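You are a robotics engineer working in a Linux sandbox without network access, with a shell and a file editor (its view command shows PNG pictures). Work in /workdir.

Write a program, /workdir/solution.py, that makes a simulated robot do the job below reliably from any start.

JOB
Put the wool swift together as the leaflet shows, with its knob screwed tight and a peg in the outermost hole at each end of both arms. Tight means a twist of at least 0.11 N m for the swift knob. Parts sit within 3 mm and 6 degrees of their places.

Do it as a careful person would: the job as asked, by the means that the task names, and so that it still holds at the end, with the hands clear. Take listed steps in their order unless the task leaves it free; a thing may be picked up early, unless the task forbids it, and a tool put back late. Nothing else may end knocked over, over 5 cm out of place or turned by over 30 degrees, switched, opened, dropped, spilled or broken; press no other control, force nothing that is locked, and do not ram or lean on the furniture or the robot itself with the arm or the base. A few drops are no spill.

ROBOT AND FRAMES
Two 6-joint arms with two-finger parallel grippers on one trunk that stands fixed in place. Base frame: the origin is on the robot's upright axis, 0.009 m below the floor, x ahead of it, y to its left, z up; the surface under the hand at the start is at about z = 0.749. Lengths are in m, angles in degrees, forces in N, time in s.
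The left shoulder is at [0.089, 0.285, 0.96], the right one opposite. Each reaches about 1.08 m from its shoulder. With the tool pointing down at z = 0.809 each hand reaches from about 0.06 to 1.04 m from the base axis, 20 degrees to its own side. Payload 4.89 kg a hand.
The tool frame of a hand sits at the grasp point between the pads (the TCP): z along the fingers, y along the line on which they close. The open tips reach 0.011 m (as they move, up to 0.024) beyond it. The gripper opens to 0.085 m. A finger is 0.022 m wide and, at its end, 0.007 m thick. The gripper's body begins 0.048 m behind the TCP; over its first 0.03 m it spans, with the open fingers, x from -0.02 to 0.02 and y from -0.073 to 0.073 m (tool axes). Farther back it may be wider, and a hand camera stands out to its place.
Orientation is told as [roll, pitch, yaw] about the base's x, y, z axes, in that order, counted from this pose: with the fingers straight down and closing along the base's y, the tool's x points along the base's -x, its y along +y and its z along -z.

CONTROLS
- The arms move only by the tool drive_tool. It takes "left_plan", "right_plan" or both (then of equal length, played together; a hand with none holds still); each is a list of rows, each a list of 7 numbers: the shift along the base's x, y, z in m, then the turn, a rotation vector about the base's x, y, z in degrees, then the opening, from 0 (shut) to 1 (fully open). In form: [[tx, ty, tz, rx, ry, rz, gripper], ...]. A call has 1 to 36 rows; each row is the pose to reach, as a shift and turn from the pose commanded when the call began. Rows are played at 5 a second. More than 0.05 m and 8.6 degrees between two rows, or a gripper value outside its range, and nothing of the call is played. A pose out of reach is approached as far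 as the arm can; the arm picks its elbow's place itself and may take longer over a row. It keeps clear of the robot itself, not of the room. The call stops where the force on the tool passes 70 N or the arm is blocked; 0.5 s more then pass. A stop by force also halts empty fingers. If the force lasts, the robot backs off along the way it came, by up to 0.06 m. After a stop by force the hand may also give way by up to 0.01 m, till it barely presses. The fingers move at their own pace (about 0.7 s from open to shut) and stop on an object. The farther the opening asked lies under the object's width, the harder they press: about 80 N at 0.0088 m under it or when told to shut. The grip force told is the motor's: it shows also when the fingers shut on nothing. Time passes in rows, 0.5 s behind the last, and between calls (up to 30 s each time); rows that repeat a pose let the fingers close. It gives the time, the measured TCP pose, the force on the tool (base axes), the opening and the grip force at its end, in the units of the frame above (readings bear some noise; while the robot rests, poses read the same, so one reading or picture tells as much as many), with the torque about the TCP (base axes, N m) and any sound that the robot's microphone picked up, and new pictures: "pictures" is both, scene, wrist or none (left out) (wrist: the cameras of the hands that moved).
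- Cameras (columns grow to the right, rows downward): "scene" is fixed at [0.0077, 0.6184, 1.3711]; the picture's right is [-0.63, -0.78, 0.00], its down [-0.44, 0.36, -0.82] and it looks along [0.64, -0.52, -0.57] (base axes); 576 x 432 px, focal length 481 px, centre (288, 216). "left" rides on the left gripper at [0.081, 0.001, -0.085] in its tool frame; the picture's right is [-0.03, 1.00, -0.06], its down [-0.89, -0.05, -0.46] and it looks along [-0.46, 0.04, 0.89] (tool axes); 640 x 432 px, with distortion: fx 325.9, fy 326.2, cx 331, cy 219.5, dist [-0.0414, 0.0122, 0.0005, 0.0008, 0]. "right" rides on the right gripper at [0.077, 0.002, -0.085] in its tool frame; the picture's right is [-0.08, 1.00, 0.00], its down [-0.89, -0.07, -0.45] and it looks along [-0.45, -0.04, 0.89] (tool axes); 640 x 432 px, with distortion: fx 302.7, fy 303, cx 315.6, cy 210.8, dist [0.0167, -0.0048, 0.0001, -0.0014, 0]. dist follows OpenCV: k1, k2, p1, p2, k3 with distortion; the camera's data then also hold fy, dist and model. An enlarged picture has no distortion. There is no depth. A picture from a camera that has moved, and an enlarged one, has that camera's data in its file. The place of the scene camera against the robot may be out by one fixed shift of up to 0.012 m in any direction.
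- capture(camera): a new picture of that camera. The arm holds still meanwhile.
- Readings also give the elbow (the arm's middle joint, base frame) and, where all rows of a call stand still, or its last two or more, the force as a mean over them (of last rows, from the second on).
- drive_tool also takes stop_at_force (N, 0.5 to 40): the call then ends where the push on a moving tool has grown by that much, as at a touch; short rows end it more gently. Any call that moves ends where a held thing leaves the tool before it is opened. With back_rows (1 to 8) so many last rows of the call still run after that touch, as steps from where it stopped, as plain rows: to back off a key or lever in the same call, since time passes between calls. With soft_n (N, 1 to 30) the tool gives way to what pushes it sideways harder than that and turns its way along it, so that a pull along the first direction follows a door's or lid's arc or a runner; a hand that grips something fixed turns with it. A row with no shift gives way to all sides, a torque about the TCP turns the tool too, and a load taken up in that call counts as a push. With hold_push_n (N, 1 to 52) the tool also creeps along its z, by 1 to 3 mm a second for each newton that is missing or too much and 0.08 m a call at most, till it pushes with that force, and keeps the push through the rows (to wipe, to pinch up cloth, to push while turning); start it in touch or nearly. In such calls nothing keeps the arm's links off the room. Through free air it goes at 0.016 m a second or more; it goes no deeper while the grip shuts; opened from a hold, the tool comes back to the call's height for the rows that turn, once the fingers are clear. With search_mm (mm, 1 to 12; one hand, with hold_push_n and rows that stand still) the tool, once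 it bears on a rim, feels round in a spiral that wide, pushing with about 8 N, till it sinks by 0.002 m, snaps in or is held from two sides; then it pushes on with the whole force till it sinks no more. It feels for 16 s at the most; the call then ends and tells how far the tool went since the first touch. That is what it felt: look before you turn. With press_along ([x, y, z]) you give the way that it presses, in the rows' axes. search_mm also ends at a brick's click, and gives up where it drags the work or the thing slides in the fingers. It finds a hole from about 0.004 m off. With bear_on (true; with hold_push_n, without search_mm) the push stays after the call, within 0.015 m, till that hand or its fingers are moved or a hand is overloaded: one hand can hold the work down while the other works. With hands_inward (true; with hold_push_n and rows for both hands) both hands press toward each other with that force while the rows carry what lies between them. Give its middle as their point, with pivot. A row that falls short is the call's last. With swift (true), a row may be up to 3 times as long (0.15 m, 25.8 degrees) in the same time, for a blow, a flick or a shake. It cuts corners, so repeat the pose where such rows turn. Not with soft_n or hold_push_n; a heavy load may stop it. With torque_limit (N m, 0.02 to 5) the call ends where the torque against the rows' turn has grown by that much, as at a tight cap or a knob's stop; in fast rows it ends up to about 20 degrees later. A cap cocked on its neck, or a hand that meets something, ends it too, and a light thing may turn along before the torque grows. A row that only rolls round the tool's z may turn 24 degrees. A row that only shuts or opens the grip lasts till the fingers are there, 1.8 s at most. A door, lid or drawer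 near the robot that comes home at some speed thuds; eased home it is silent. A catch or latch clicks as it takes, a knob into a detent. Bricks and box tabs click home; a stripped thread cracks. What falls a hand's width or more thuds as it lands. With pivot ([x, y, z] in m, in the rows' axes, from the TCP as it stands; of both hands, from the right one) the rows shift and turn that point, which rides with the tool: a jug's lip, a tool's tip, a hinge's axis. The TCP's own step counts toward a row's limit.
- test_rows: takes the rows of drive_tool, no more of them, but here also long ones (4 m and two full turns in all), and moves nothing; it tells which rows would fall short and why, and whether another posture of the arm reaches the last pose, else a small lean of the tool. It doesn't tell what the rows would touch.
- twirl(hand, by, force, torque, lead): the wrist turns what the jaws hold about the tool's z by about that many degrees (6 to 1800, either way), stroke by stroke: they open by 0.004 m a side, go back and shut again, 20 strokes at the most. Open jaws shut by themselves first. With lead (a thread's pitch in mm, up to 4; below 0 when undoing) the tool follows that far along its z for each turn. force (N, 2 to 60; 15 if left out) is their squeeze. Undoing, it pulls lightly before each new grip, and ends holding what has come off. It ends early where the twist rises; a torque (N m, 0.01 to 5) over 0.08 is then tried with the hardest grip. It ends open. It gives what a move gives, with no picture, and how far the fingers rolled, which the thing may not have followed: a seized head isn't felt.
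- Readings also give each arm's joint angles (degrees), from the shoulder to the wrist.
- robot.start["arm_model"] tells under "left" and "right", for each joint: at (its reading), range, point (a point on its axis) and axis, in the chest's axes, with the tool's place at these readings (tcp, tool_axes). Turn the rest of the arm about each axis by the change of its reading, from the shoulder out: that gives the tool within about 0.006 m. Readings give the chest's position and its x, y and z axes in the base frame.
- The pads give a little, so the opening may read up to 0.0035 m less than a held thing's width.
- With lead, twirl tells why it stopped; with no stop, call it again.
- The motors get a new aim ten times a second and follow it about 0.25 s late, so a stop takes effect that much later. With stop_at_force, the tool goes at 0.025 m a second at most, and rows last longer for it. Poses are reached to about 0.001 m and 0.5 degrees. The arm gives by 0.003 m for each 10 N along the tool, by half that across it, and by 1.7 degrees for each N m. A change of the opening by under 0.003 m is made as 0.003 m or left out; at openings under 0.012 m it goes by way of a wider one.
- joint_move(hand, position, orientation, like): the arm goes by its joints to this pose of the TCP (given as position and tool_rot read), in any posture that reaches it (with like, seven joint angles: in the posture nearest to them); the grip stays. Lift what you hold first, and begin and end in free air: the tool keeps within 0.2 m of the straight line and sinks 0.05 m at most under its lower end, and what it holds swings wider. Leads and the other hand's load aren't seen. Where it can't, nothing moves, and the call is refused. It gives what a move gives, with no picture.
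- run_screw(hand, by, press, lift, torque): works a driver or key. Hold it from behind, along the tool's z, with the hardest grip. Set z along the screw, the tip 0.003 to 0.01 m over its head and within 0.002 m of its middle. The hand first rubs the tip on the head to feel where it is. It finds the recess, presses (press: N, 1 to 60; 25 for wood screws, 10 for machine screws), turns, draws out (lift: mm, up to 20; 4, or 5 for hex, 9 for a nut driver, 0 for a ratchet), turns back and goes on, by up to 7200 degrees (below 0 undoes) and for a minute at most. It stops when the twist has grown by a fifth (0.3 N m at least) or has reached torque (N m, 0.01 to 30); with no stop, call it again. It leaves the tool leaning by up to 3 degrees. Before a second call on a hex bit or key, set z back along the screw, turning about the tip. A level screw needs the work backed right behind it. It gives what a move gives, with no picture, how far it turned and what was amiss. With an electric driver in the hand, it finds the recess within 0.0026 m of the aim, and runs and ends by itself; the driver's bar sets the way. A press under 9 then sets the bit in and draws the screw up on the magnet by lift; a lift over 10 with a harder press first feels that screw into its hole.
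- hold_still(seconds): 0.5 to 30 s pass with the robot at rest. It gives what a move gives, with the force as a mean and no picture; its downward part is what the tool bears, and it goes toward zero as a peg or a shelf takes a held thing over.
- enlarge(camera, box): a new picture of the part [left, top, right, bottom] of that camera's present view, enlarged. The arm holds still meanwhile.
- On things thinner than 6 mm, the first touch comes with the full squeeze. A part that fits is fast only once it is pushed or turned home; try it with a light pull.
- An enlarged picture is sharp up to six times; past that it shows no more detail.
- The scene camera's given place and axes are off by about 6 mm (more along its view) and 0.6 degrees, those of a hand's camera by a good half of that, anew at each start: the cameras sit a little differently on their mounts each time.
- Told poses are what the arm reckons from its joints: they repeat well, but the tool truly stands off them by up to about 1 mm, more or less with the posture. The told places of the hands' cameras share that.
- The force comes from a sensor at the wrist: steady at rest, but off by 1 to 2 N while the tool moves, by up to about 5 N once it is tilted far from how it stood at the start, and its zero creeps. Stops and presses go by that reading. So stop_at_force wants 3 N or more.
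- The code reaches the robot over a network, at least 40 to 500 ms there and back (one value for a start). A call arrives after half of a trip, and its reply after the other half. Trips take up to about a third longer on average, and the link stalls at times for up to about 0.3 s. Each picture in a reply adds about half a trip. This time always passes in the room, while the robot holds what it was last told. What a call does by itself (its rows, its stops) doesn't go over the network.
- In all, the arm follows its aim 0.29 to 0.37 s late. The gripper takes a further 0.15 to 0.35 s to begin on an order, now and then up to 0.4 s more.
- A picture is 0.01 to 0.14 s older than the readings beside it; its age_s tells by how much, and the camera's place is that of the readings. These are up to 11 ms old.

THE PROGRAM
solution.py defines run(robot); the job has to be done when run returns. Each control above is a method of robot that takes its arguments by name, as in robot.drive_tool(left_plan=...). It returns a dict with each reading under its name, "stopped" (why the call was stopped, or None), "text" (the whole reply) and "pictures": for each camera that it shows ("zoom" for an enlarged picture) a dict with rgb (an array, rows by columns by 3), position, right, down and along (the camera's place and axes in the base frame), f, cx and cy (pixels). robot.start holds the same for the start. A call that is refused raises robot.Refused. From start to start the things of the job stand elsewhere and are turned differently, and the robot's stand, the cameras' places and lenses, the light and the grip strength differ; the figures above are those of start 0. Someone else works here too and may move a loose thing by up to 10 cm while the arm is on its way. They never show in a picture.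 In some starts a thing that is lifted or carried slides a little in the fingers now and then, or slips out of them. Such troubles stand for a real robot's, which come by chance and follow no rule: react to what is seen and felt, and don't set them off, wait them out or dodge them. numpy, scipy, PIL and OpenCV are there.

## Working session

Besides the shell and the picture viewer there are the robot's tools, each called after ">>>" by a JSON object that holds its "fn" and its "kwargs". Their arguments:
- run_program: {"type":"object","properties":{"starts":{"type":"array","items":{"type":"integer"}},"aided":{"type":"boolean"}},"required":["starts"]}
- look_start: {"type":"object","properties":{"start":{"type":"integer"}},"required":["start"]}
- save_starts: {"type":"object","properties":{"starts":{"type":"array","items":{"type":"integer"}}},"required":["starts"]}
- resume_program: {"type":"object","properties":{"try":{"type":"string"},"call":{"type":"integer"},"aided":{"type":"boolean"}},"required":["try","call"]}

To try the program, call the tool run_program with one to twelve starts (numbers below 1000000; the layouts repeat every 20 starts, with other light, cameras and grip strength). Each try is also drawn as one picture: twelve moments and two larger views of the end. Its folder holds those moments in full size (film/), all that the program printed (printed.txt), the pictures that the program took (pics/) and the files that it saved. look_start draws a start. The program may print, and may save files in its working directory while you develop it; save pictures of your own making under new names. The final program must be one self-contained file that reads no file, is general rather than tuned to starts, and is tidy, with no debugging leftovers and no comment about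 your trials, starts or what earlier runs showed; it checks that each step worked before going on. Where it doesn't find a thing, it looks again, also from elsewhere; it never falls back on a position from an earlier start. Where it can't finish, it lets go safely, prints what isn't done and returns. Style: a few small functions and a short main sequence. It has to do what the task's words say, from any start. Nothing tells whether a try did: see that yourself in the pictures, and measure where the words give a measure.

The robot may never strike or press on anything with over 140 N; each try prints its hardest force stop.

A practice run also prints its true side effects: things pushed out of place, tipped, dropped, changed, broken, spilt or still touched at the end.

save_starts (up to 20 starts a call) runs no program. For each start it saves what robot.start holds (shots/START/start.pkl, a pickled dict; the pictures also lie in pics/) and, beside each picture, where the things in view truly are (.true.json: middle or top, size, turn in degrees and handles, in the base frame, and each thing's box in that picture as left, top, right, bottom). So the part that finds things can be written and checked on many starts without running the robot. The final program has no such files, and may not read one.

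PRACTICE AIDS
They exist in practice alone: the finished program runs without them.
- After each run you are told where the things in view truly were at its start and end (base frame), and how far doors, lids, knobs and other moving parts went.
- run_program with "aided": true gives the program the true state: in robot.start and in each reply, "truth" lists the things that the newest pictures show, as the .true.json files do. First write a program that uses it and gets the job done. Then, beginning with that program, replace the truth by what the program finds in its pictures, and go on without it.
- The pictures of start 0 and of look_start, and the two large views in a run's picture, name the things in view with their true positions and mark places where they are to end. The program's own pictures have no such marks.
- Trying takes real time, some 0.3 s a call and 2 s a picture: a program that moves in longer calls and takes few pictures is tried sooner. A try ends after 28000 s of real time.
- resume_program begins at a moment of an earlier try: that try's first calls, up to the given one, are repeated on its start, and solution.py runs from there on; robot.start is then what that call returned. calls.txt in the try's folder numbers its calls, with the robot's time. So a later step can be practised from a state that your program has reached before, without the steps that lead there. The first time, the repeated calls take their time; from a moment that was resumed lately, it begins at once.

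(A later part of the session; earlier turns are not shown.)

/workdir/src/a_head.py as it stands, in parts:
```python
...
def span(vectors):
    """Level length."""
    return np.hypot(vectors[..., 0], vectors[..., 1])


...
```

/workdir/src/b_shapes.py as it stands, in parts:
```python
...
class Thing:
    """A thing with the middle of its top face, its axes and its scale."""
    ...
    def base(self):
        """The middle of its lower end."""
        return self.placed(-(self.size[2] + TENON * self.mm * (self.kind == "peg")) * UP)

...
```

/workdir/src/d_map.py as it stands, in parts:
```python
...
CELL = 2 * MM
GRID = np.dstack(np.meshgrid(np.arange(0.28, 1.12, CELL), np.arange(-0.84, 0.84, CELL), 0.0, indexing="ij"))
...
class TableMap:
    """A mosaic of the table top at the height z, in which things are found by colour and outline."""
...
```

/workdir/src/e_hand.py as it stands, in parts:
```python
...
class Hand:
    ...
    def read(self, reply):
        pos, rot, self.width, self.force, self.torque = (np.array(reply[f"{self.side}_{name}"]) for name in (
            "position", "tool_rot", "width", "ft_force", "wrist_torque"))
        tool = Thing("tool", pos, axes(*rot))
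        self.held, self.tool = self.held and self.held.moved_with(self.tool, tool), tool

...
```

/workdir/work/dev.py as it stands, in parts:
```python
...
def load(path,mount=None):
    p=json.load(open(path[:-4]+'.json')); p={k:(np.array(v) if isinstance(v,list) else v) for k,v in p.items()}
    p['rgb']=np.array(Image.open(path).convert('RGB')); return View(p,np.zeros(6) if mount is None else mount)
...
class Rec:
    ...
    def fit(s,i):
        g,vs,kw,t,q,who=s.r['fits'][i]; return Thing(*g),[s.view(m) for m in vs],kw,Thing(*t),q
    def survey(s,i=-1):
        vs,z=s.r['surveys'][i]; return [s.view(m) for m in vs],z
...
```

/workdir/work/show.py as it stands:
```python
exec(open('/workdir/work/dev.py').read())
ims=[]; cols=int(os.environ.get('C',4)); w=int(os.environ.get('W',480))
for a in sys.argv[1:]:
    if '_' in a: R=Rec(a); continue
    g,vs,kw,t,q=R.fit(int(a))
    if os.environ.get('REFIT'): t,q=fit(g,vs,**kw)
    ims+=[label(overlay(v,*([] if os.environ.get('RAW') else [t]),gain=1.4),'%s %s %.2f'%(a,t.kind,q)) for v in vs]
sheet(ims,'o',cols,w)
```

```bash
cd /workdir && cat work/pegs3.py; python work/pegs3.py 033
```

```text
exec(open('/workdir/work/dev.py').read())
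for run in sorted(sum((glob.glob('/workdir/runs/%s*'%a) for a in sys.argv[1:]),[])):
    r=pickle.load(open(run+'/rec.pkl','rb')); line=''; n=0
    for i,(g,vs,kw,t,q,who) in enumerate(r['fits']):
        if g[0]=='arm end' and kw['shift'][1]>10: print(line); line='%s #%d side q%.2f'%(run[-4:],i,q); n=0
        if g[0]=='peg' and kw['shift'][0]==0.5: peg=Thing(*t); qp=q
        if g[0]=='arm end' and kw['shift'][0]==1.5:
            e=Thing(*t); qe=q; n+=1
            if q<0.3: line+=' SIGHT#%d q%.2f'%(i,q)
        if who=='enters':
            d=(peg.base-e.pos)@e.rot*1000; dz=(t[1][2]-g[1][2])*1000
            line+=' | n%d q%.2f/%.2f arm(%5.2f %5.2f) -> %4.1f q%.2f%s'%(n,qp,qe,*d[:2],dz,q,'*#%d'%i if dz<-1.5 else ''); n=0
    print(line,end='')

rt46 #90 side q0.94 | n5 q1.00/0.85 arm(-0.18 -0.03) ->  0.7 q0.69
rt46 #106 side q0.90 | n5 q0.98/0.88 arm(-0.18  0.02) -> -0.0 q0.67
rt46 #122 side q0.95 SIGHT#126 q0.23
rt46 #138 side q0.61 | n6 q1.00/0.91 arm(-0.11 -0.15) -> -0.9 q0.70
5008 #102 side q0.86 | n5 q1.00/0.83 arm(-0.02  0.21) ->  1.3 q0.72
5008 #118 side q0.39 | n5 q0.99/0.81 arm( 0.02 -0.05) ->  0.1 q0.67
5008 #134 side q1.00 | n4 q0.98/0.84 arm( 0.01  0.28) ->  0.4 q0.71
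5008 #148 side q1.00 | n5 q0.96/0.84 arm(-0.14 -0.12) -> -0.0 q0.68
5017 #86 side q1.00 | n7 q1.00/0.82 arm(-0.10  0.23) ->  0.2 q0.62
5017 #106 side q0.47 | n4 q1.00/0.83 arm( 0.17 -0.10) ->  0.5 q0.69
5017 #120 side q0.98 | n2 q1.00/0.83 arm( 0.12 -0.10) -> -0.3 q0.67
5017 #130 side q0.98 | n3 q0.99/0.80 arm(-0.08  0.00) ->  0.4 q0.65
5024 #90 side q0.96 | n4 q1.00/0.77 arm( 0.09  0.03) -> -0.9 q0.66
5024 #104 side q0.91 | n4 q0.96/0.79 arm( 0.06 -0.02) -> -1.3 q0.64
5024 #118 side q0.98 | n5 q1.00/0.80 arm( 0.04  0.14) -> -0.1 q0.65
5024 #134 side q0.26
5024 #146 side q0.16
5024 #156 side q0.23
5024 #166 side q0.21
5024 #176 side q0.17
5024 #186 side q0.16
5036 #106 side q1.00 | n4 q1.00/0.84 arm( 0.14 -0.19) -> -0.1 q0.69
5036 #120 side q1.00 | n4 q1.00/0.88 arm( 0.00  0.19) -> -0.1 q0.65
5036 #134 side q1.00 | n6 q0.99/0.84 arm( 0.08  0.14) ->  1.1 q0.70
5036 #152 side q0.77 | n4 q0.99/0.82 arm( 0.08  0.16) -> -2.8 q0.56*#163 SIGHT#167 q0.29
5036 #183 side q0.18
5036 #191 side q0.16
5036 #199 side q0.22
5036 #207 side q0.16
5050 #86 side q0.96 | n6 q1.00/0.84 arm(-0.17  0.13) -> -0.1 q0.67
5050 #104 side q0.89 | n6 q1.00/0.79 arm(-0.12  0.14) -> -0.7 q0.62
5050 #122 side q0.93 | n2 q0.99/0.79 arm( 0.08 -0.09) -> -0.8 q0.59
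5050 #132 side q0.90 | n11 q1.00/0.78 arm(-0.14  0.24) -> -0.1 q0.59
5067 #107 side q1.00 | n5 q1.00/0.89 arm(-0.06  0.22) -> -0.3 q0.70
5067 #123 side q0.95 | n4 q1.00/0.84 arm(-0.09 -0.13) -> -0.4 q0.69
5067 #137 side q0.91 | n10 q1.00/0.83 arm( 0.01  0.16) ->  0.4 q0.72
5067 #163 side q1.00 | n5 q1.00/0.84 arm( 0.02 -0.30) -> -0.0 q0.67
5068 #102 side q0.76 | n5 q1.00/0.79 arm(-0.11  0.24) ->  1.0 q0.68
5068 #118 side q0.79 | n6 q1.00/0.84 arm(-0.05  0.14) -> -1.1 q0.60
5068 #136 side q0.94 | n2 q0.98/0.83 arm( 0.15 -0.04) -> -0.3 q0.66
5068 #146 side q0.89 | n3 q1.00/0.83 arm( 0.12  0.00) -> -0.2 q0.66
5074 #79 side q0.91 | n7 q0.98/0.82 arm(-0.09 -0.03) -> -0.7 q0.64
5074 #99 side q0.95 | n13 q0.97/0.83 arm( 0.17  0.31) ->  0.2 q0.66
5074 #131 side q0.97 | n7 q0.92/0.83 arm(-0.11 -0.02) -> -1.9 q0.73*#148 | n4 q0.96/0.83 arm(-0.08  0.24) -> -3.9 q0.65*#159 | n10 q0.93/0.82 arm(-0.05  0.28) ->  0.0 q0.66
5074 #185 side q1.00 | n5 q0.98/0.83 arm( 0.08  0.16) -> -0.9 q0.62
5090 #88 side q0.97 | n3 q1.00/0.85 arm(-0.19  0.07) ->  0.2 q0.69
5090 #100 side q0.97 | n6 q1.00/0.80 arm( 0.08 -0.18) ->  0.2 q0.69
5090 #118 side q1.00 | n2 q0.98/0.82 arm( 0.10  0.11) -> -0.6 q0.62
5090 #128 side q0.98 | n4 q1.00/0.84 arm( 0.01  0.12) -> -0.7 q0.61
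5099 #89 side q0.98 | n6 q1.00/0.83 arm( 0.15 -0.19) -> -0.2 q0.66
5099 #107 side q0.67 | n3 q1.00/0.81 arm(-0.11 -0.26) -> -0.1 q0.60
5099 #119 side q1.00 | n5 q0.97/0.80 arm(-0.10  0.04) -> -0.2 q0.59
5099 #135 side q0.97 | n2 q1.00/0.82 arm(-0.01 -0.23) ->  0.4 q0.71
```

```bash
cd /workdir && awk '/FIT 120 /,/FIT 131 /' runs/033_start46/log.txt | cut -c1-170 | head -75; C=4 W=400 python work/show.py 033_start46 122 123 125 126 127 128
```

```text
  FIT 120 peg n=2 q=0.89 [ 0.8848 -0.1677  0.8626] d [ -4.2 -11.    0.6] r [0. 0. 0.] yaw 129.0 s 1.011
== fetch peg peg call 497
 498 1066.2 r n=2 [ 0.8791 -0.1696  1.0366] [0.1, -0.2, -50.9] w32.6 F [0.7 0.1 0.7] Tz -0.01  
 499 1072.9 r n=29 [ 0.8849 -0.1677  0.8987] [0.1, -0.2, -50.9] w32.6 F [ 0.7 -0.9  0.8] Tz 0.01 {'stop_at_force': 5} 
  FIT 121 peg n=1 q=0.93 [ 0.8852 -0.168   0.8626] d [0.5 0.1 0. ] r [0. 0. 0.] yaw -51.0 s 1.011
 501 1076.3 r n=11 [ 0.885  -0.1675  0.8504] [-0.2, 0.2, -50.9] w32.6 F [1.9 0.  1.2] Tz 0.02 {'stop_at_force': 5} 
 502 1078.5 r n=4 [ 0.885  -0.1675  0.8505] [-0.2, 0.2, -50.9] w16.3 F [ 1.9 -0.2  1.4] Tz 0.02  
      TRUTH swift peg [0.845, -0.181, 1.068] 87.0 0 [1.013, 1.124]
 503 1081.7 r n=12 [ 0.845  -0.1804  1.1119] [-0.2, 0.2, -50.9] w16.3 F [ 1.3 -0.1 -0.3] Tz -0.01  
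      TRUTH swift peg [0.808, -0.083, 1.047] -131.0 0 [0.992, 1.102]
 504 1086.7 r n=21 [ 0.8081 -0.082   1.1117] [-0.1, 0.0, 94.4] w16.3 F [ 1.1 -0.6  0.4] Tz 0.0  
      TRUTH swift peg [0.732, -0.019, 0.971] -131.0 0 [0.915, 1.026]
 506 1088.8 r n=5 [ 0.7324 -0.0175  1.0351] [-0.1, 0.0, 94.3] w16.3 F [ 1.1 -0.1  0.5] Tz 0.0  
  FIT 122 arm end n=2 q=0.95 [ 0.8279 -0.0025  0.8178] d [ 5.3 -3.4 -1.6] r [ 0.   0.  -1.3] yaw 3.1 s 1.011
      TRUTH swift peg [0.813, -0.012, 0.971] -131.0 0 [0.915, 1.026]
 508 1090.9 r n=4 [ 0.8132 -0.0109  1.0352] [-0.1, 0.0, 94.3] w16.3 F [0.5 0.1 0.1] Tz -0.01  
      TRUTH swift arm [0.634, -0.014, 0.811] -177.0 180 [0.802, 0.82]
      TRUTH swift washer [0.635, -0.014, 0.822] 61.0 0 [0.819, 0.824]
      TRUTH swift peg [0.828, -0.004, 0.873] -130.0 1 [0.817, 0.928]
 509 1095.9 r n=21 [ 0.8282 -0.0018  0.9376] [0.2, 0.5, 94.8] w16.3 F [ 0.7 -0.2  0.7] Tz 0.01 {'stop_at_force': 5} 
  FIT 123 peg n=1 q=0.53 [ 0.8283 -0.0034  0.9491] d [-2.2  0.1 -0.6] r [ 0.   3.6 -0. ] yaw 94.8 s 1.011
  FIT 124 peg n=1 q=0.63 [ 0.8283 -0.0034  0.9338] d [ -2.1   0.  -16. ] r [-0.2  0.6  0. ] yaw 94.8 s 1.011
      TRUTH swift arm [0.634, -0.014, 0.811] 95.0 0 [0.803, 0.819]
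      TRUTH swift arm [0.634, -0.014, 0.811] -174.0 180 [0.803, 0.819]
      TRUTH swift washer [0.635, -0.014, 0.821] 63.0 0 [0.819, 0.824]
      TRUTH swift washer [0.634, -0.014, 0.8] 46.0 0 [0.798, 0.803]
      TRUTH swift peg [0.65, -0.207, 0.859] -47.0 0 [0.804, 0.915]
      TRUTH swift peg [0.619, 0.178, 0.859] -140.0 0 [0.804, 0.915]
      TRUTH swift peg [0.827, 0.002, 0.864] -131.0 4 [0.808, 0.921]
 511 1097.8 r n=3 [ 0.8276 -0.0007  0.929 ] [-0.1, -3.6, 94.4] w16.3 F [-0.7  0.   0.7] Tz 0.01 {'stop_at_force': 5} 
  FIT 125 peg n=1 q=0.51 [ 0.828  -0.0031  0.9404] d [ 0.1 -0.3 -0. ] r [0. 0. 0.] yaw 94.4 s 1.011
  FIT 126 arm end n=1 q=0.23 [0.827  0.0046 0.8178] d [-0.5  7.1  0. ] r [0. 0. 0.] yaw 3.1 s 1.011
!! TROUBLE in set_peg the arm end was not seen where it should be
== let_go call 512
 513 1099.9 l n=4 [0.4203 0.5996 1.0801] [0.0, 0.1, 0.1] w49.0 F [0.3 1.1 0. ] Tz -0.01  
== set_down right peg call 513
== put right peg 0.7666136994046432 call 513
      TRUTH swift peg [0.811, -0.007, 0.972] -131.0 4 [0.916, 1.028]
 514 1101.9 r n=6 [ 0.8116 -0.0097  1.0364] [-0.1, -3.6, 94.4] w16.3 F [ 1.1  0.2 -0.3] Tz 0.0  
      TRUTH swift peg [0.882, -0.174, 0.971] 84.0 3 [0.915, 1.027]
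 515 1106.9 r n=21 [ 0.8808 -0.1714  1.0355] [-0.1, -3.2, -50.9] w16.3 F [ 0.3 -0.2 -0.3] Tz -0.01  
      TRUTH swift peg [0.888, -0.172, 0.822] 84.0 3 [0.766, 0.878]
 516 1113.9 r n=31 [ 0.8863 -0.1692  0.8866] [-0.1, -3.2, -50.9] w16.3 F [0.9 0.3 0. ] Tz -0.01 {'stop_at_force': 5} 
  FIT 127 peg n=1 q=0.51 [ 0.8853 -0.1675  0.8976] d [ 0.4  0.5 -0.3] r [0.1 0.1 0. ] yaw -50.9 s 1.011
  FIT 128 peg n=1 q=0.61 [ 0.8848 -0.1672  0.8832] d [ -0.1   0.3 -14.8] r [ 0.  -3.5 -0. ] yaw -50.9 s 1.011
      TRUTH swift peg [0.888, -0.172, 0.822] 84.0 4 [0.766, 0.878]
 518 1115.6 r n=3 [ 0.8867 -0.1684  0.8862] [-0.5, -3.6, -50.8] w16.3 F [0.3 0.1 0.7] Tz 0.0 {'stop_at_force': 5} stopped in row 3 (right hand): the force on the tool cha
!! TROUBLE in put the right hand met something on its way down
!! TROUBLE in set_down the right hand met something on its way down
 519 1116.8 r n=18 [ 0.8866 -0.1684  0.8862] [-0.5, -3.6, -50.8] w16.3 F [ 0.3 -0.1  0.7] Tz -0.01 {'stop_at_force': 5} stopped in row 3 (right hand): the force on the to
      TRUTH swift peg [0.685, -0.231, 0.751] 38.0 89 [0.738, 0.764]
 520 1118.9 r n=4 [ 0.8867 -0.1684  0.8863] [-0.5, -3.5, -50.8] w33.3 F [ 0.3 -0.1  0.5] Tz -0.01  
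== survey 0.04 call 520
      TRUTH swift peg [0.476, -0.434, 0.024] 25.0 81 [0.004, 0.044]
   SOUND thud
 521 1121.1 r n=7 [ 0.882  -0.17    1.0299] [-0.4, -3.6, -50.8] w33.3 F [ 0.7 -0.1 -0.4] Tz -0.01  
      TRUTH swift peg [0.472, -0.438, 0.011] 21.0 89 [-0.002, 0.024]
 522 1125.3 r n=17 [ 0.4198 -0.6004  1.0796] [0.2, 0.0, 0.0] w33.3 F [0.8 0.8 0. ] Tz -0.01  
 523 1127.1 l n=5 [0.4596 0.4898 1.1401] [0.1, 6.0, 0.1] w49.0 F [-0.1  0.3 -0.5] Tz 0.0  
 525 1130.0 l n=9 [0.4602 0.1901 1.1402] [0.0, 6.0, 0.1] w49.0 F [-0.3  1.2 -0.3] Tz 0.03  
 527 1132.0 l n=5 [0.6202 0.19   1.1401] [-0.3, 0.1, -0.1] w49.0 F [-0.3  0.9 -0.7] Tz 0.0  
 529 1134.1 l n=5 [0.7597 0.19   1.1397] [0.0, -13.9, -0.1] w49.0 F [-0.2  0.5 -1.1] Tz -0.01  
 531 1137.0 l n=9 [0.7597 0.4907 1.1397] [0.0, -13.9, -0.1] w49.0 F [-0.1 -0.2  0.1] Tz 0.01  
 533 1139.1 l n=5 [0.6202 0.4889 1.1404] [0.1, -0.4, 0.3] w49.0 F [-0.1  0.4 -0.7] Tz -0.01  
 535 1141.5 l n=7 [0.4205 0.6003 1.0803] [0.1, 0.0, -0.2] w49.0 F [ 0.3  0.2 -0.6] Tz 0.01  
 536 1143.7 r n=7 [ 0.4601 -0.4094  1.141 ] [-0.2, 6.2, -0.1] w33.3 F [ 1.  -0.9  0.1] Tz -0.02  
 538 1146.8 r n=9 [ 0.4603 -0.1102  1.1392] [0.1, 6.1, 0.0] w33.3 F [ 1.4  0.3 -0.3] Tz 0.0  
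 540 1148.9 r n=5 [ 0.6204 -0.1097  1.1403] [-0.1, 0.0, 0.0] w33.3 F [ 0.8  0.1 -0.6] Tz -0.02  
 542 1151.0 r n=5 [ 0.7596 -0.111   1.1397] [0.0, -14.0, 0.0] w33.3 F [ 0.1  0.4 -0.5] Tz -0.02  
 544 1153.9 r n=9 [ 0.7596 -0.41    1.1405] [0.1, -14.0, 0.0] w33.3 F [-0.5  1.  -0.7] Tz -0.05  
 546 1155.9 r n=5 [ 0.62   -0.4092  1.14  ] [-0.2, -0.3, 0.0] w33.3 F [ 1.6  0.6 -0.8] Tz 0.01  
 548 1158.8 r n=9 [ 0.42   -0.6001  1.0799] [0.2, 0.0, 0.0] w33.3 F [ 0.5  0.6 -0.1] Tz 0.0  
  MAP peg block [ 0.8723 -0.15    0.766 ] yaw 99 score 1.01
== inspect peg right call 548
 549 1164.6 r n=13 [ 0.6901 -0.2423  0.96  ] [-0.1, 0.2, 4.9] w33.3 F [ 1.3 -0.5 -0.2] Tz -0.01  
```

View /workdir/work/o.png

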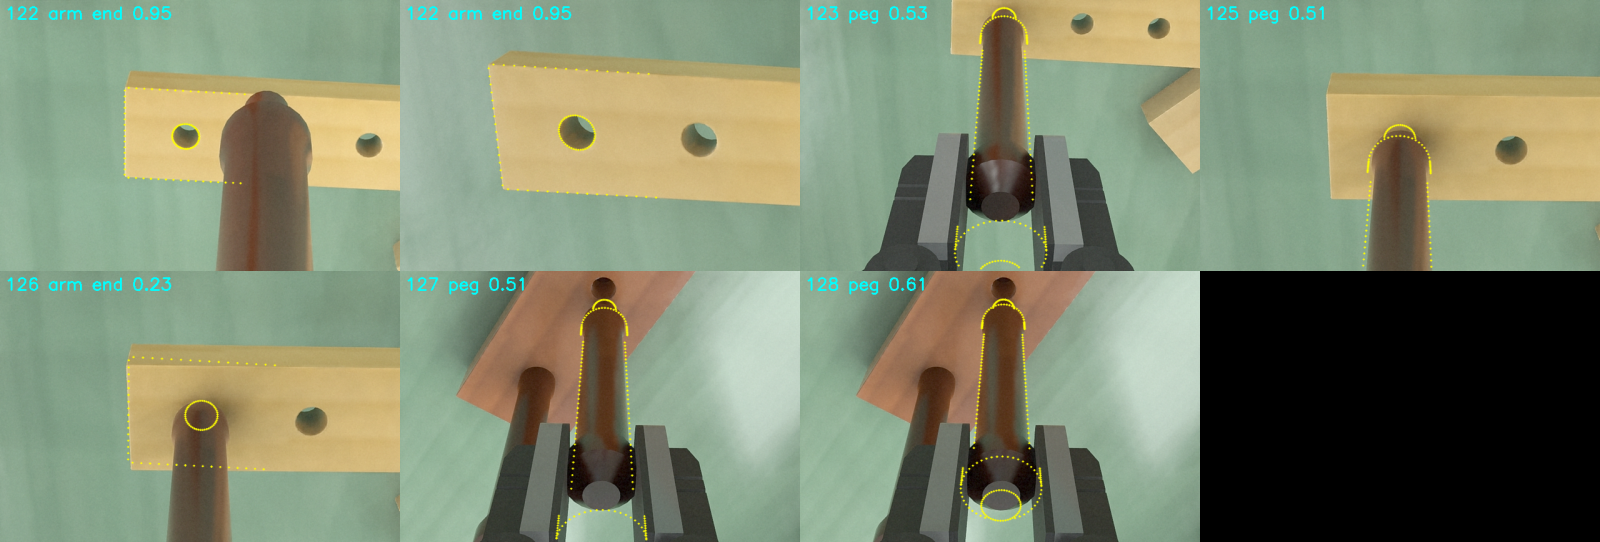

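```bash
cd /workdir && grep "FIT\|==\|!!\|MAP\|knob\|SOUND" runs/033_start5058/log.txt | sed -n '18,100p' | cut -c1-150
```

```text
  FIT 14 arm end n=1 q=1.00 [0.5166 0.0972 0.7629] d [-0.3  0.3  0. ] r [0.  0.  0.1] yaw -89.9 s 1.068
  FIT 15 arm end n=1 q=0.98 [0.5164 0.0976 0.7631] d [-0.6 -0.   0. ] r [0.  0.  0.1] yaw -89.9 s 1.062
  FIT 16 arm end n=1 q=0.94 [0.5164 0.0968 0.7638] d [ 0.2 -0.1  0. ] r [0. 0. 0.] yaw -90.0 s 1.062
  FIT 17 arm end n=8 q=0.88 [0.5165 0.097  0.7637] d [ 0.   0.  -0.1] r [0. 0. 0.] yaw -90.0 s 1.063
  MAP lower arm [0.586  0.2609 0.7639] yaw 87 score 1.18
  MAP upper arm [0.516  0.299  0.7639] yaw 90 score 1.20
  MAP spindle foot [ 0.5462 -0.1713  0.7681] yaw 75 score 1.13
  MAP cross foot [0.7581 0.1077 0.7681] yaw 22 score 1.11
  MAP peg block [ 0.7898 -0.2902  0.7713] yaw 96 score 1.18
  MAP washer [0.845  0.432  0.7522] yaw 4 score 0.48
  MAP washer [0.823  0.372  0.7522] yaw -2 score 0.48
  MAP spacer [ 0.73  -0.14   0.783] yaw 0 score 1.00
  MAP knob [ 0.6388 -0.198   0.7703] yaw 0 score 0.91
== set_up_foot call 64
== locate lower arm call 64
  FIT 18 lower arm n=2 q=0.79 [0.5871 0.2614 0.7637] d [ 0.5 -1.  -0.1] r [0.  0.  0.2] yaw 87.2 s 1.063
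  FIT 19 upper arm n=2 q=0.54 [0.587  0.2591 0.7637] d [-1.8 -1.1 -0.1] r [0.  0.  0.2] yaw 87.2 s 1.063
== locate spindle foot call 68
  FIT 20 spindle foot n=2 q=0.44 [ 0.5466 -0.1711  0.7676] d [ 0.3 -0.4 -0.6] r [0.  0.  0.2] yaw 75.6 s 1.063
  FIT 21 cross foot n=2 q=0.91 [ 0.5454 -0.1756  0.7678] d [-4.4 -0.3 -0.3] r [0.  0.  0.2] yaw 75.6 s 1.063
  FIT 22 spindle foot n=2 q=0.83 [0.7615 0.1096 0.7682] d [3.9 0.5 0.1] r [ 0.  0. -0.] yaw 22.0 s 1.063
  FIT 23 cross foot n=2 q=0.49 [0.7625 0.11   0.7682] d [4.9 0.5 0. ] r [ 0.  0. -0.] yaw 22.0 s 1.063
  FIT 24 spacer n=2 q=0.80 [ 0.7291 -0.1388  0.7838] d [-0.9  1.2  0.8] r [0. 0. 0.] yaw 0.4 s 1.063
== fetch spacer spacer call 86
  FIT 25 spacer n=1 q=0.99 [ 0.7288 -0.1389  0.7838] d [-0.4 -0.2  0. ] r [0. 0. 0.] yaw 0.4 s 1.063
== set_down right spacer call 91
== put right spacer 0.7506229163150919 call 91
  FIT 26 spacer n=1 q=0.82 [ 0.7601 -0.0562  0.8074] d [ 0.1 -0.1  0. ] r [-0.1  0.2 -0. ] yaw 15.3 s 1.063
  FIT 27 spacer n=1 q=0.82 [ 0.7601 -0.0562  0.8074] d [ 0.1 -0.1  0. ] r [-0.1  0.2 -0. ] yaw 15.3 s 1.063
  FIT 28 spindle foot n=2 q=0.48 [ 0.5455 -0.1756  0.7691] d [-0.  -0.2  1.3] r [ 0.  0. -0.] yaw 75.5 s 1.063
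  FIT 29 cross foot n=2 q=0.93 [ 0.5454 -0.176   0.7691] d [-0.5 -0.2  1.3] r [ 0.  0. -0.] yaw 75.5 s 1.063
== fetch cross foot cross foot call 103
  FIT 30 cross foot n=1 q=0.99 [ 0.5455 -0.1758  0.7691] d [0.3 0.  0. ] r [ 0.  0. -0.] yaw 75.5 s 1.063
      TRUTH swift knob [0.638, -0.199, 0.759] -93.0 0 [0.747, 0.771]
== set_down right cross foot call 108
== put right cross foot 0.7508449330242892 call 108
  FIT 31 cross foot n=1 q=0.92 [ 0.5283 -0.2639  0.7921] d [-0.  -0.4 -0.2] r [-0.  -0.   0.2] yaw 76.0 s 1.063
  FIT 32 cross foot n=1 q=0.93 [ 0.5283 -0.2639  0.7921] d [-0.  -0.3 -0.2] r [-0.   0.1  0.2] yaw 76.0 s 1.063
== fetch spindle foot spindle foot call 116
  FIT 33 spindle foot n=1 q=0.81 [0.7614 0.1095 0.7682] d [-0.1 -0.1  0. ] r [0. 0. 0.] yaw 22.0 s 1.063
== put left spindle foot 0.7498698881497677 call 123
  FIT 34 spindle foot n=1 q=0.80 [ 0.6085 -0.0639  0.7915] d [-0.1 -0.5  0.3] r [-0.1 -0.   0.2] yaw -32.9 s 1.063
  FIT 35 spindle foot n=1 q=0.74 [ 0.6085 -0.0639  0.7918] d [-0.1 -0.5  0.6] r [-0.1 -0.1  0.2] yaw -32.9 s 1.063
== inspect spindle foot left call 134
  FIT 36 spindle foot n=2 q=0.84 [ 0.6093 -0.0653  0.768 ] d [ 1.8 -0.3 -0.2] r [0.  0.  0.3] yaw -32.7 s 1.063
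== add_part call 139
== locate cross foot cross foot call 139
  FIT 37 spindle foot n=2 q=0.50 [ 0.5284 -0.2639  0.7682] d [ 0.2 -0.3 -0.9] r [0.  0.  0.1] yaw 75.6 s 1.063
  FIT 38 cross foot n=2 q=0.89 [ 0.5283 -0.264   0.7682] d [ 0.  -0.3 -0.9] r [0.  0.  0.1] yaw 75.6 s 1.063
== fetch cross foot cross foot call 145
  FIT 39 cross foot n=1 q=0.99 [ 0.5285 -0.2641  0.7682] d [ 0.  -0.2  0. ] r [ 0.  0. -0.] yaw 75.6 s 1.063
  FIT 40 spindle n=2 q=0.86 [ 0.6089 -0.065   0.8456] d [-0.5 -0.1  1. ] r [0. 0. 0.] yaw -32.7 s 1.063
== put right cross foot 0.845593654532695 call 155
  FIT 41 cross foot n=1 q=0.66 [ 0.608  -0.0662  0.8866] d [-1.7 -0.1 -0.3] r [-0. -0.  0.] yaw 57.1 s 1.063
  FIT 42 cross foot n=1 q=0.82 [ 0.6083 -0.0654  0.8839] d [-0.9  0.  -3. ] r [ 0.  -3.3 -0.1] yaw 57.0 s 1.063
== inspect cross foot right call 166
  FIT 43 cross foot n=2 q=0.67 [ 0.6089 -0.0653  0.768 ] d [-0.2 -0.2 -1.1] r [0.  0.  0.1] yaw 57.4 s 1.063
== add_part call 171
== locate spacer spacer call 171
  FIT 44 spacer n=2 q=0.77 [ 0.7604 -0.0559  0.7837] d [ 0.4 -0.  -0.1] r [0. 0. 0.] yaw 15.4 s 1.063
== fetch spacer spacer call 175
  FIT 45 spacer n=1 q=0.93 [ 0.7601 -0.0563  0.7837] d [-0.3 -0.3  0. ] r [0. 0. 0.] yaw 15.4 s 1.063
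  FIT 46 spindle n=2 q=0.97 [ 0.6091 -0.0646  0.8449] d [-0.   0.5 -0.7] r [0. 0. 0.] yaw -32.7 s 1.063
== put right spacer 0.8448986275595596 call 185
  FIT 47 spacer n=1 q=0.76 [ 0.6092 -0.0646  0.9017] d [-0.  -0.   0.7] r [0.  0.1 0. ] yaw -2.9 s 1.063
  FIT 48 spacer n=1 q=0.76 [ 0.6091 -0.0646  0.9018] d [-0.1 -0.   0.8] r [0.  0.1 0. ] yaw -2.9 s 1.063
== inspect spacer right call 192
  FIT 49 spacer n=2 q=0.77 [ 0.6099 -0.0647  0.8054] d [ 0.7 -0.   0.9] r [0. 0. 0.] yaw -2.7 s 1.063
== add_part call 197
== locate washer washer call 197
  FIT 50 washer n=2 q=0.95 [0.8199 0.3722 0.7696] d [-3.1  0.1  0.4] r [0. 0. 0.] yaw -2.4 s 1.063
  FIT 51 washer n=2 q=0.16 [0.8255 0.3739 0.7521] d [ 2.4  2.  -0.1] r [0. 0. 0.] yaw -2.4 s 1.063
== fetch washer washer call 203
  FIT 52 washer n=1 q=0.92 [0.8197 0.3718 0.7696] d [-0.4  0.   0. ] r [0. 0. 0.] yaw 72.6 s 1.063
  FIT 53 spindle n=2 q=0.88 [ 0.6095 -0.0645  0.8451] d [0.3 0.3 0.2] r [0. 0. 0.] yaw -32.7 s 1.063
== put left washer 0.8451029264397536 call 213
  FIT 54 washer n=1 q=0.74 [ 0.6096 -0.0646  0.8705] d [ 0.2 -0.1  0.2] r [ 0.  -0.5  0. ] yaw -62.6 s 1.063
  FIT 55 washer n=1 q=0.74 [ 0.6097 -0.0647  0.8704] d [ 0.3 -0.1  0.2] r [ 0.  -0.7  0. ] yaw -62.6 s 1.063
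== inspect washer left call 220
  FIT 56 washer n=2 q=0.66 [ 0.6095 -0.0648  0.81  ] d [ 0.3 -0.1 -0.1] r [0. 0. 0.] yaw -62.7 s 1.063
== add_part call 225
== locate lower arm lower arm call 225
  FIT 57 lower arm n=2 q=0.79 [0.5874 0.2614 0.7641] d [ 0.  -0.3  0.3] r [ 0.  0. -0.] yaw 87.2 s 1.063
```

```bash
cd /workdir && grep "knob\|!!\|SOUND" runs/033_start5058/log.txt | cut -c1-150 | head -30
```

```text
  MAP knob [ 0.6388 -0.198   0.7703] yaw 0 score 0.91
      TRUTH swift knob [0.638, -0.199, 0.759] -93.0 0 [0.747, 0.771]
  FIT 66 knob n=2 q=0.63 [ 0.6377 -0.1985  0.7709] d [-1.1 -0.5  0.7] r [ 0.   0.  19.2] yaw 19.2 s 1.063
== fetch knob knob call 260
  FIT 67 knob n=1 q=0.01 [ 0.6366 -0.1982  0.7709] d [-0.9  0.7  0. ] r [0.  0.  2.1] yaw 21.4 s 1.063
!! TROUBLE in fetch the knob was not seen where it should be
!! TROUBLE in add_part the knob was not seen where it should be
  MAP knob [ 0.5988 -0.01    0.7703] yaw 4 score 0.42
  FIT 70 knob n=2 q=0.07 [ 0.5971 -0.0088  0.7705] d [-1.6  1.3  0.2] r [  0.    0.  -12.9] yaw -9.0 s 1.063
!! TROUBLE in add_part the knob is no longer where it was
  MAP knob [0.6169 0.016  0.7703] yaw 4 score 0.21
  FIT 73 knob n=2 q=0.04 [0.6171 0.0173 0.7703] d [0.2 1.3 0.1] r [  0.    0.  -12.4] yaw -8.5 s 1.063
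!! TROUBLE in add_part the knob is no longer where it was
  MAP knob [ 0.5969 -0.01    0.7703] yaw 4 score 0.41
  FIT 76 knob n=2 q=0.09 [ 0.5968 -0.009   0.7704] d [-0.1  1.1  0.1] r [  0.    0.  -13.6] yaw -9.7 s 1.063
!! TROUBLE in add_part the knob is no longer where it was
  MAP knob [0.6169 0.014  0.7703] yaw 4 score 0.21
  FIT 79 knob n=2 q=0.05 [0.6133 0.0113 0.7704] d [-3.8 -2.5  0.1] r [  0.    0.  -12.8] yaw -8.9 s 1.063
!! TROUBLE in add_part the knob is no longer where it was
  MAP knob [ 0.5951 -0.01    0.7703] yaw 1 score 0.46
  FIT 82 knob n=2 q=0.08 [ 0.5969 -0.0087  0.7706] d [1.9 1.2 0.3] r [ 0.   0.  -9.6] yaw -8.6 s 1.063
!! TROUBLE in add_part the knob is no longer where it was
```

```bash
cd /workdir && cat work/map.py; python work/map.py 033_start5058 1 2; ls runs/033_start5058; grep -i "knob" runs/033_start5058/*.txt | grep -v "^runs/033_start5058/log" | cut -c1-260 | head
```

```text
exec(open('/workdir/work/dev.py').read())
def mosaic(views,z):
    c,w=map(np.array,zip(*(table_colours(v,z+0.015) for v in views)))
    return np.clip(np.exp(blend(c,w))*np.array([70,110,90]),0,255).astype(np.uint8)
def draw(im,t,col=(255,0,255),k=2):
    c=t.placed(np.array([(-1,-1,0),(1,-1,0),(1,1,0),(-1,1,0)])*t.size/2)
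    cv2.polylines(im,[np.rint(((c-GRID[0,0])/CELL+0.5)[:,1::-1]*k).astype(np.int32)],True,col,1)
if __name__=='__main__':
    r=Rec(sys.argv[1]); ims=[]
    for i in map(int,sys.argv[2:]):
        views,z=r.survey(i); ims.append(cv2.resize(mosaic(views,z),None,fx=1.5,fy=1.5)[::-1,::-1])
    Image.fromarray(np.vstack(ims)).save('/workdir/work/o.png')
calls.txt
film
film.png
log.txt
pics
printed.txt
rec.pkl
solution.py
runs/033_start5058/printed.txt:Trouble: the knob was not seen where it should be.
runs/033_start5058/printed.txt:Trouble: the knob is no longer where it was.
runs/033_start5058/printed.txt:Trouble: the knob is no longer where it was.
runs/033_start5058/printed.txt:Trouble: the knob is no longer where it was.
runs/033_start5058/printed.txt:Trouble: the knob is no longer where it was.
runs/033_start5058/printed.txt:Trouble: the knob is no longer where it was.
runs/033_start5058/printed.txt:Not done: fit the upper arm, fit the washer, fit the knob, tighten the knob, set peg 1, set peg 2, set peg 3, set peg 4
```

View /workdir/work/o.png

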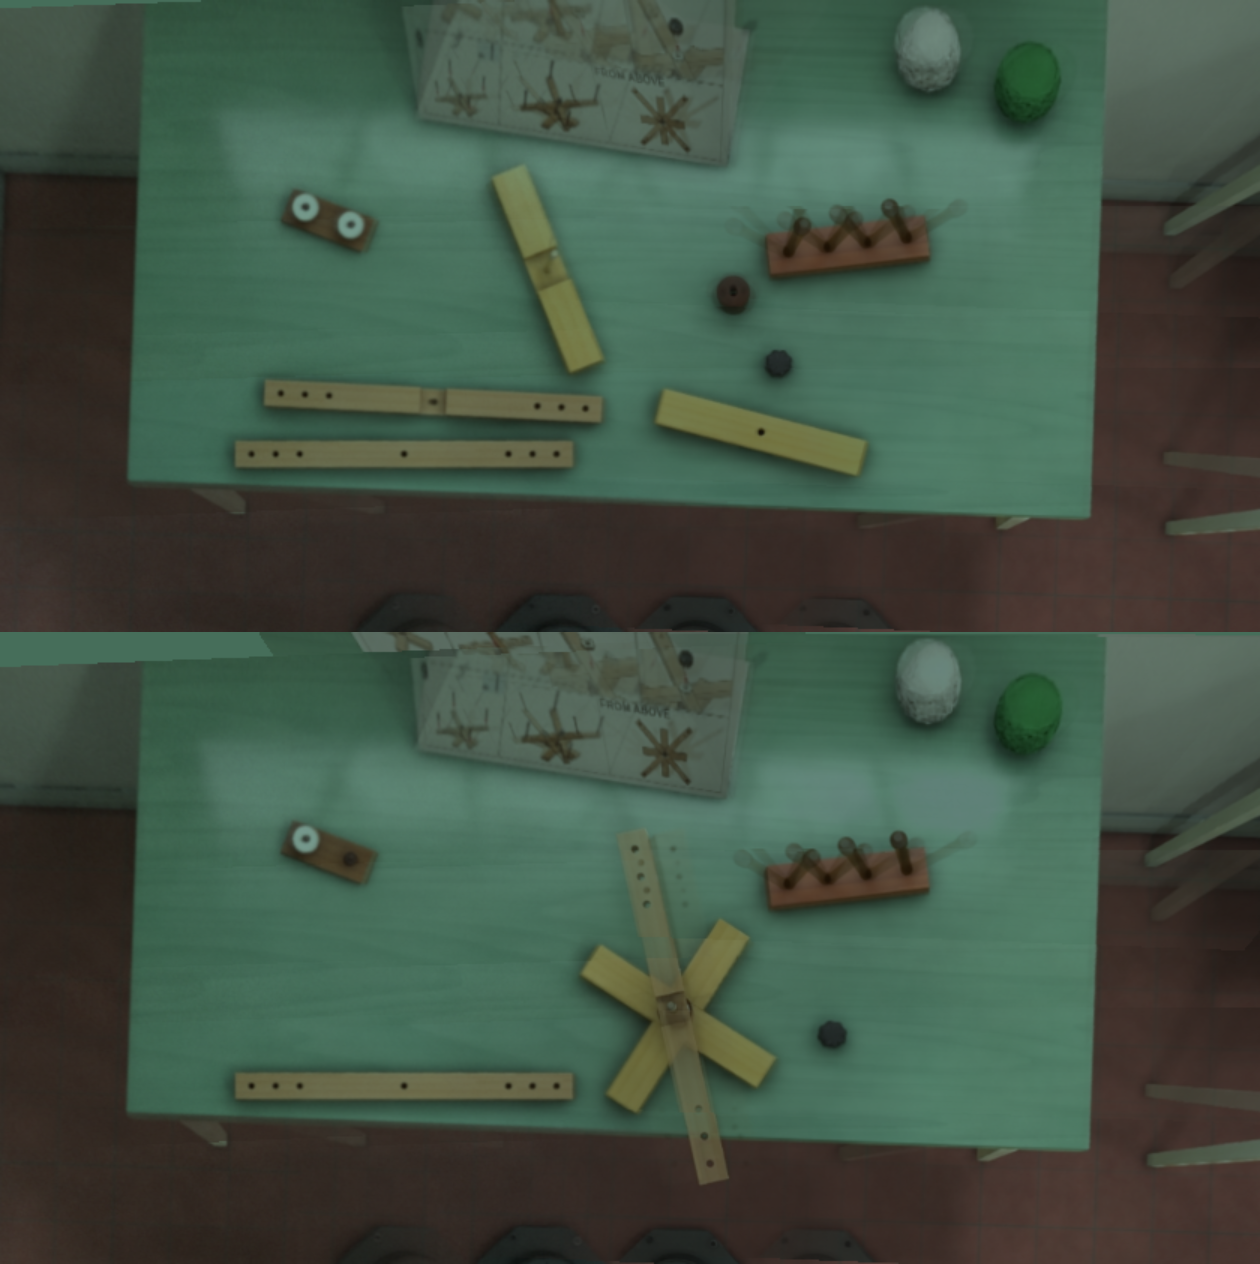

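```bash
cd /workdir && cat > work/t20.py <<'E'
exec(open('/workdir/work/dev.py').read())
r=Rec('033_start5058'); ims=[]
for i in (1,2,3):
    views,z=r.survey(i); m=TableMap(views,z)
    im=np.dstack([m.layers['black']]*3)*255
    idx=np.rint((m.busy-GRID[0,0])/CELL).astype(int); im[idx[:,0],idx[:,1]]=(255,0,0)
    ims.append(cv2.resize(im[80:300,200:520].astype(np.uint8),None,fx=1.6,fy=1.6)[::-1,::-1])
    k=np.array([0.585,-0.27,0]); print(span(m.busy-k).min(), (span(m.busy-k)<0.02).sum())
Image.fromarray(np.hstack(ims)).save('work/o.png')
E
python work/t20.py
```

```text
0.021840329667841406 0
0.23992707225321683 0
0.25008198655640984 0
```

View /workdir/work/o.png

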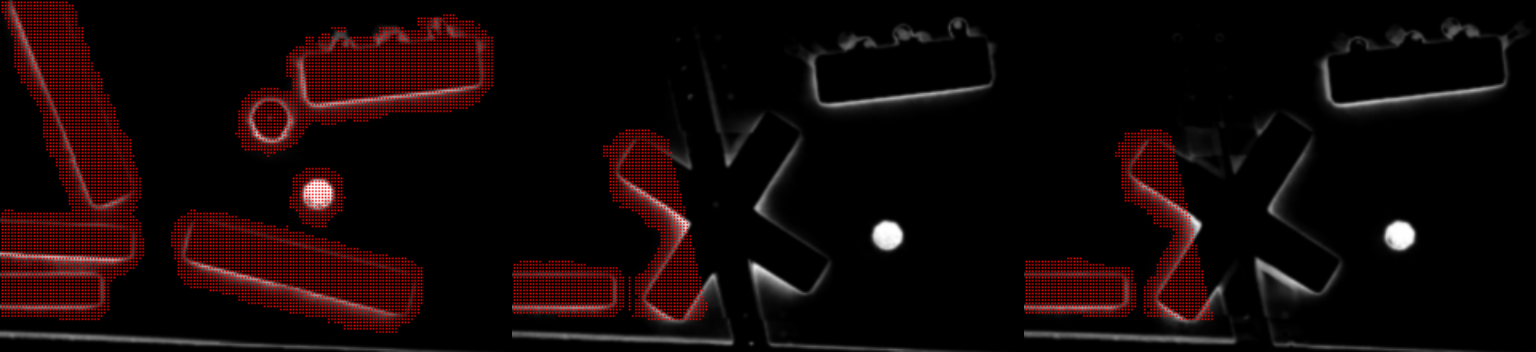

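```bash
cd /workdir && cat > work/pegs4.py <<'E'
exec(open('/workdir/work/dev.py').read())
for run in sorted(sum((glob.glob('/workdir/runs/%s*'%a) for a in sys.argv[1:]),[])):
    r=pickle.load(open(run+'/rec.pkl','rb'))
    st=[v for v in r.get('states',{}).values()]
    if not st: continue
    level,scale=st[-1][1:3]; out=[]
    for i,(g,vs,kw,t,q,who) in enumerate(r['fits']):
        side='L' if np.allclose(vs[0][1],st[-1][3][0]) else 'R'
        if g[0]=='peg' and len(vs)==2 and q>0.5: top=(t[1][2]-level)*1000-118*scale
        if g[0]=='arm end' and kw['shift'][1]>10: ez=(t[1][2]-level)*1000-75*scale
        if g[0]=='peg' and kw['shift']==(2,0.5,1): dz=(t[1][2]-g[1][2])*1000
        if who=='enters': out.append('%s top%5.1f hold%5.1f end%5.1f rel%5.1f%s'%(side,top,dz,ez,top+dz-ez,'*' if (t[1][2]-g[1][2])*1000<-1.5 else ' '))
    print(run[-4:],'s%.3f'%scale,' | '.join(out))
E
python work/pegs4.py 033
```

```text
rt46 s1.011 R top  0.2 hold  0.2 end  0.4 rel  0.0  | R top  0.4 hold  0.2 end  1.6 rel -1.0  | R top  0.8 hold  0.0 end  1.4 rel -0.6 
5008 s0.949 R top  0.1 hold  0.1 end -1.1 rel  1.4  | R top -0.1 hold  0.3 end  0.2 rel -0.0  | R top -0.4 hold  0.3 end -0.3 rel  0.1  | R top -0.3 hold  0.0 end -0.0 rel -0.2 
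5017 s1.047 R top  0.2 hold  0.2 end  0.1 rel  0.3  | R top  0.6 hold  0.2 end  2.3 rel -1.5  | R top -0.1 hold  0.4 end  0.8 rel -0.5  | L top -0.9 hold -0.3 end -0.5 rel -0.7 
5024 s1.017 R top  0.1 hold -0.1 end  1.2 rel -1.2  | R top -0.1 hold  0.2 end  1.6 rel -1.5  | R top -0.1 hold  0.2 end -0.1 rel  0.2 
5036 s1.000 R top -0.1 hold  0.3 end  0.6 rel -0.4  | R top  0.2 hold  0.0 end  0.8 rel -0.6  | R top  0.3 hold -0.0 end -0.1 rel  0.4  | R top  0.5 hold  0.1 end  0.5 rel  0.1*
5050 s1.032 R top -0.3 hold -0.1 end  0.4 rel -0.8  | R top -0.5 hold -0.0 end  0.6 rel -1.1  | R top -0.5 hold  0.1 end  0.6 rel -1.0  | R top -0.3 hold -0.2 end  0.1 rel -0.6 
5058 s1.063 
5067 s1.003 R top -0.1 hold -0.0 end -0.6 rel  0.4  | R top  0.2 hold -0.2 end  0.7 rel -0.7  | R top  0.1 hold  0.2 end -0.6 rel  0.9  | R top  0.3 hold -0.0 end  0.6 rel -0.3 
5068 s0.953 R top  0.4 hold -0.1 end  0.5 rel -0.1  | R top  0.2 hold  0.1 end  1.6 rel -1.3  | R top  0.3 hold -0.1 end  0.3 rel -0.1  | R top  0.5 hold -0.2 end  1.1 rel -0.8 
5074 s0.942 R top -0.8 hold  0.2 end  0.3 rel -1.0  | R top  0.2 hold -0.1 end  1.0 rel -0.9  | R top  0.1 hold -0.0 end  0.4 rel -0.3* | R top  0.1 hold  0.0 end  0.4 rel -0.3* | R top  0.1 hold  0.1 end  0.4 rel -0.2  | R top  0.3 hold -0.1 end  1.3 rel -1.1 
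5090 s1.034 R top -0.9 hold  0.1 end -0.4 rel -0.4  | R top -0.2 hold -0.5 end  0.1 rel -0.8  | R top -0.4 hold -0.1 end -0.2 rel -0.2  | R top -0.9 hold  0.1 end -0.2 rel -0.5 
5099 s0.948 R top -0.2 hold  0.1 end  0.4 rel -0.5  | R top -0.2 hold  0.1 end  0.4 rel -0.5  | R top -0.0 hold  0.1 end -0.1 rel  0.1  | R top -0.9 hold  0.6 end  0.3 rel -0.7 
```

```bash
cd /workdir && cat > work/pegs5.py <<'E'
exec(open('/workdir/work/dev.py').read())
for run in sorted(sum((glob.glob('/workdir/runs/%s*'%a) for a in sys.argv[1:]),[])):
    R=Rec(run); r=R.r; zs=[]; ps=[]
    for i,(g,vs,kw,t,q,who) in enumerate(r['fits']):
        if g[0]=='peg' and kw['shift']==(2,0.5,1):
            G,V,_,T,_=R.fit(i); f,fq=fit(T,V,(3,1,3),(0.5,1.5,0)); hz=(f.base[2]-T.base[2])*1000
        if g[0]=='peg' and kw['shift'][0]==0.5: peg=Thing(*t)
        if g[0]=='arm end' and kw['shift'][0]==1.5:
            e=Thing(*t)
            if len(zs)<4:
                G,V,_,T,_=R.fit(i); f,fq=fit(T,V,(1,2,3),(0,0,0.5)); zs.append((f.pos[2]-T.pos[2])*1000)
        if who=='enters':
            d=(peg.base-e.pos)@peg.rot*1000
            print(run[-4:],i,'x%.2f'%e.pos[0],'end dz %5.2f +- %.2f'%(np.mean(zs),np.std(zs)),'peg dz %5.2f'%hz,'miss %5.2f %5.2f'%tuple(d[:2]),'corrected %5.2f'%(d[0]+0.42*(np.mean(zs)-hz)),'*' if (t[1][2]-g[1][2])*1000<-1.5 else ' '); zs=[]
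E
python work/pegs5.py 033
```

```text
rt46 103 x0.64 end dz -0.07 +- 0.14 peg dz  0.32 miss -0.10  0.24 corrected -0.27  
rt46 119 x0.62 end dz -0.78 +- 0.06 peg dz  0.26 miss -0.03 -0.19 corrected -0.46  
rt46 153 x0.83 end dz -0.23 +- 0.84 peg dz -0.12 miss -0.25  0.02 corrected -0.29  
5008 115 x0.80 end dz  1.31 +- 0.06 peg dz  0.12 miss  0.22  0.03 corrected  0.72  
5008 131 x0.44 end dz  1.23 +- 0.09 peg dz  0.81 miss  0.06 -0.05 corrected  0.23  
5008 145 x0.64 end dz  0.24 +- 0.08 peg dz  0.31 miss  0.33 -0.06 corrected  0.30  
5008 161 x0.60 end dz -0.23 +- 0.02 peg dz -0.12 miss  0.10 -0.20 corrected  0.05  
5017 103 x0.86 end dz  0.99 +- 0.08 peg dz  0.41 miss  0.26  0.13 corrected  0.50  
5017 117 x0.46 end dz  0.06 +- 0.16 peg dz  0.32 miss  0.09  0.12 corrected -0.02  
5017 127 x0.64 end dz -0.33 +- 0.09 peg dz -0.18 miss -0.14 -0.09 corrected -0.21  
5017 139 x0.68 end dz -0.02 +- 0.11 peg dz -4.52 miss -0.01  0.00 corrected  1.88  
5024 101 x0.74 end dz -0.51 +- 0.07 peg dz -0.34 miss  0.03 -0.07 corrected -0.04  
5024 115 x0.35 end dz -0.12 +- 0.07 peg dz  0.09 miss -0.02  0.06 corrected -0.10  
5024 131 x0.57 end dz -0.10 +- 0.13 peg dz  0.09 miss  0.14 -0.06 corrected  0.06  
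5036 117 x0.69 end dz  0.04 +- 0.04 peg dz  0.39 miss -0.19 -0.09 corrected -0.34  
5036 131 x0.60 end dz  0.47 +- 0.06 peg dz  0.30 miss -0.16  0.01 corrected -0.09  
5036 149 x0.83 end dz  0.62 +- 0.05 peg dz -0.21 miss  0.13 -0.08 corrected  0.47  
5036 163 x0.46 end dz -0.13 +- 0.21 peg dz  0.19 miss -0.17  0.09 corrected -0.30 *
5050 101 x0.87 end dz  0.43 +- 0.08 peg dz -0.26 miss  0.08  0.18 corrected  0.37  
5050 119 x0.47 end dz  0.35 +- 0.10 peg dz  0.05 miss -0.10 -0.10 corrected  0.03  
5050 129 x0.68 end dz -0.29 +- 0.01 peg dz -0.11 miss  0.08  0.10 corrected  0.01  
5050 157 x0.66 end dz  0.22 +- 0.13 peg dz -1.35 miss  0.15  0.14 corrected  0.81  
5067 120 x0.85 end dz  0.89 +- 0.09 peg dz -0.09 miss -0.17  0.01 corrected  0.24  
5067 134 x0.50 end dz  0.47 +- 0.12 peg dz -0.37 miss -0.17  0.07 corrected  0.19  
5067 160 x0.76 end dz  0.66 +- 0.05 peg dz -0.07 miss  0.08  0.04 corrected  0.38  
5067 176 x0.59 end dz  0.04 +- 0.06 peg dz  0.03 miss  0.34 -0.00 corrected  0.34  
5068 115 x0.82 end dz  0.43 +- 0.08 peg dz -0.09 miss  0.25  0.14 corrected  0.46  
5068 133 x0.46 end dz -0.13 +- 0.24 peg dz -0.12 miss -0.12 -0.01 corrected -0.12  
5068 143 x0.59 end dz -0.43 +- 0.02 peg dz  0.20 miss -0.09 -0.19 corrected -0.35  
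5068 155 x0.68 end dz -0.77 +- 0.06 peg dz -0.31 miss  0.03  0.12 corrected -0.16  
5074 96 x0.78 end dz  0.48 +- 0.05 peg dz  0.70 miss -0.10  0.05 corrected -0.19  
5074 128 x0.49 end dz  0.16 +- 0.06 peg dz -0.01 miss -0.29  0.20 corrected -0.22  
5074 148 x0.53 end dz  0.12 +- 0.08 peg dz  0.05 miss -0.02  0.12 corrected  0.00 *
5074 159 x0.53 end dz  0.08 +- 0.03 peg dz -0.06 miss  0.23  0.09 corrected  0.29 *
5074 182 x0.53 end dz  0.40 +- 0.02 peg dz -0.05 miss  0.28  0.05 corrected  0.47  
5074 198 x0.74 end dz -0.11 +- 0.10 peg dz -0.70 miss -0.20  0.00 corrected  0.05  
5090 97 x0.85 end dz  0.05 +- 0.05 peg dz  0.13 miss  0.11  0.17 corrected  0.08  
5090 115 x0.46 end dz  0.36 +- 0.05 peg dz -0.57 miss  0.19  0.08 corrected  0.59  
5090 125 x0.69 end dz -0.41 +- 0.06 peg dz -0.38 miss -0.12  0.17 corrected -0.13  
5090 139 x0.63 end dz -0.12 +- 0.12 peg dz  0.02 miss  0.14  0.03 corrected  0.08  
5099 104 x0.61 end dz -0.53 +- 0.05 peg dz -0.04 miss  0.19  0.13 corrected -0.02  
5099 116 x0.57 end dz -0.15 +- 0.06 peg dz  0.43 miss -0.28  0.12 corrected -0.53  
5099 132 x0.77 end dz  0.15 +- 0.03 peg dz -0.14 miss  0.08  0.02 corrected  0.20  
5099 142 x0.41 end dz  0.55 +- 0.04 peg dz  0.80 miss  0.22 -0.01 corrected  0.11  
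```

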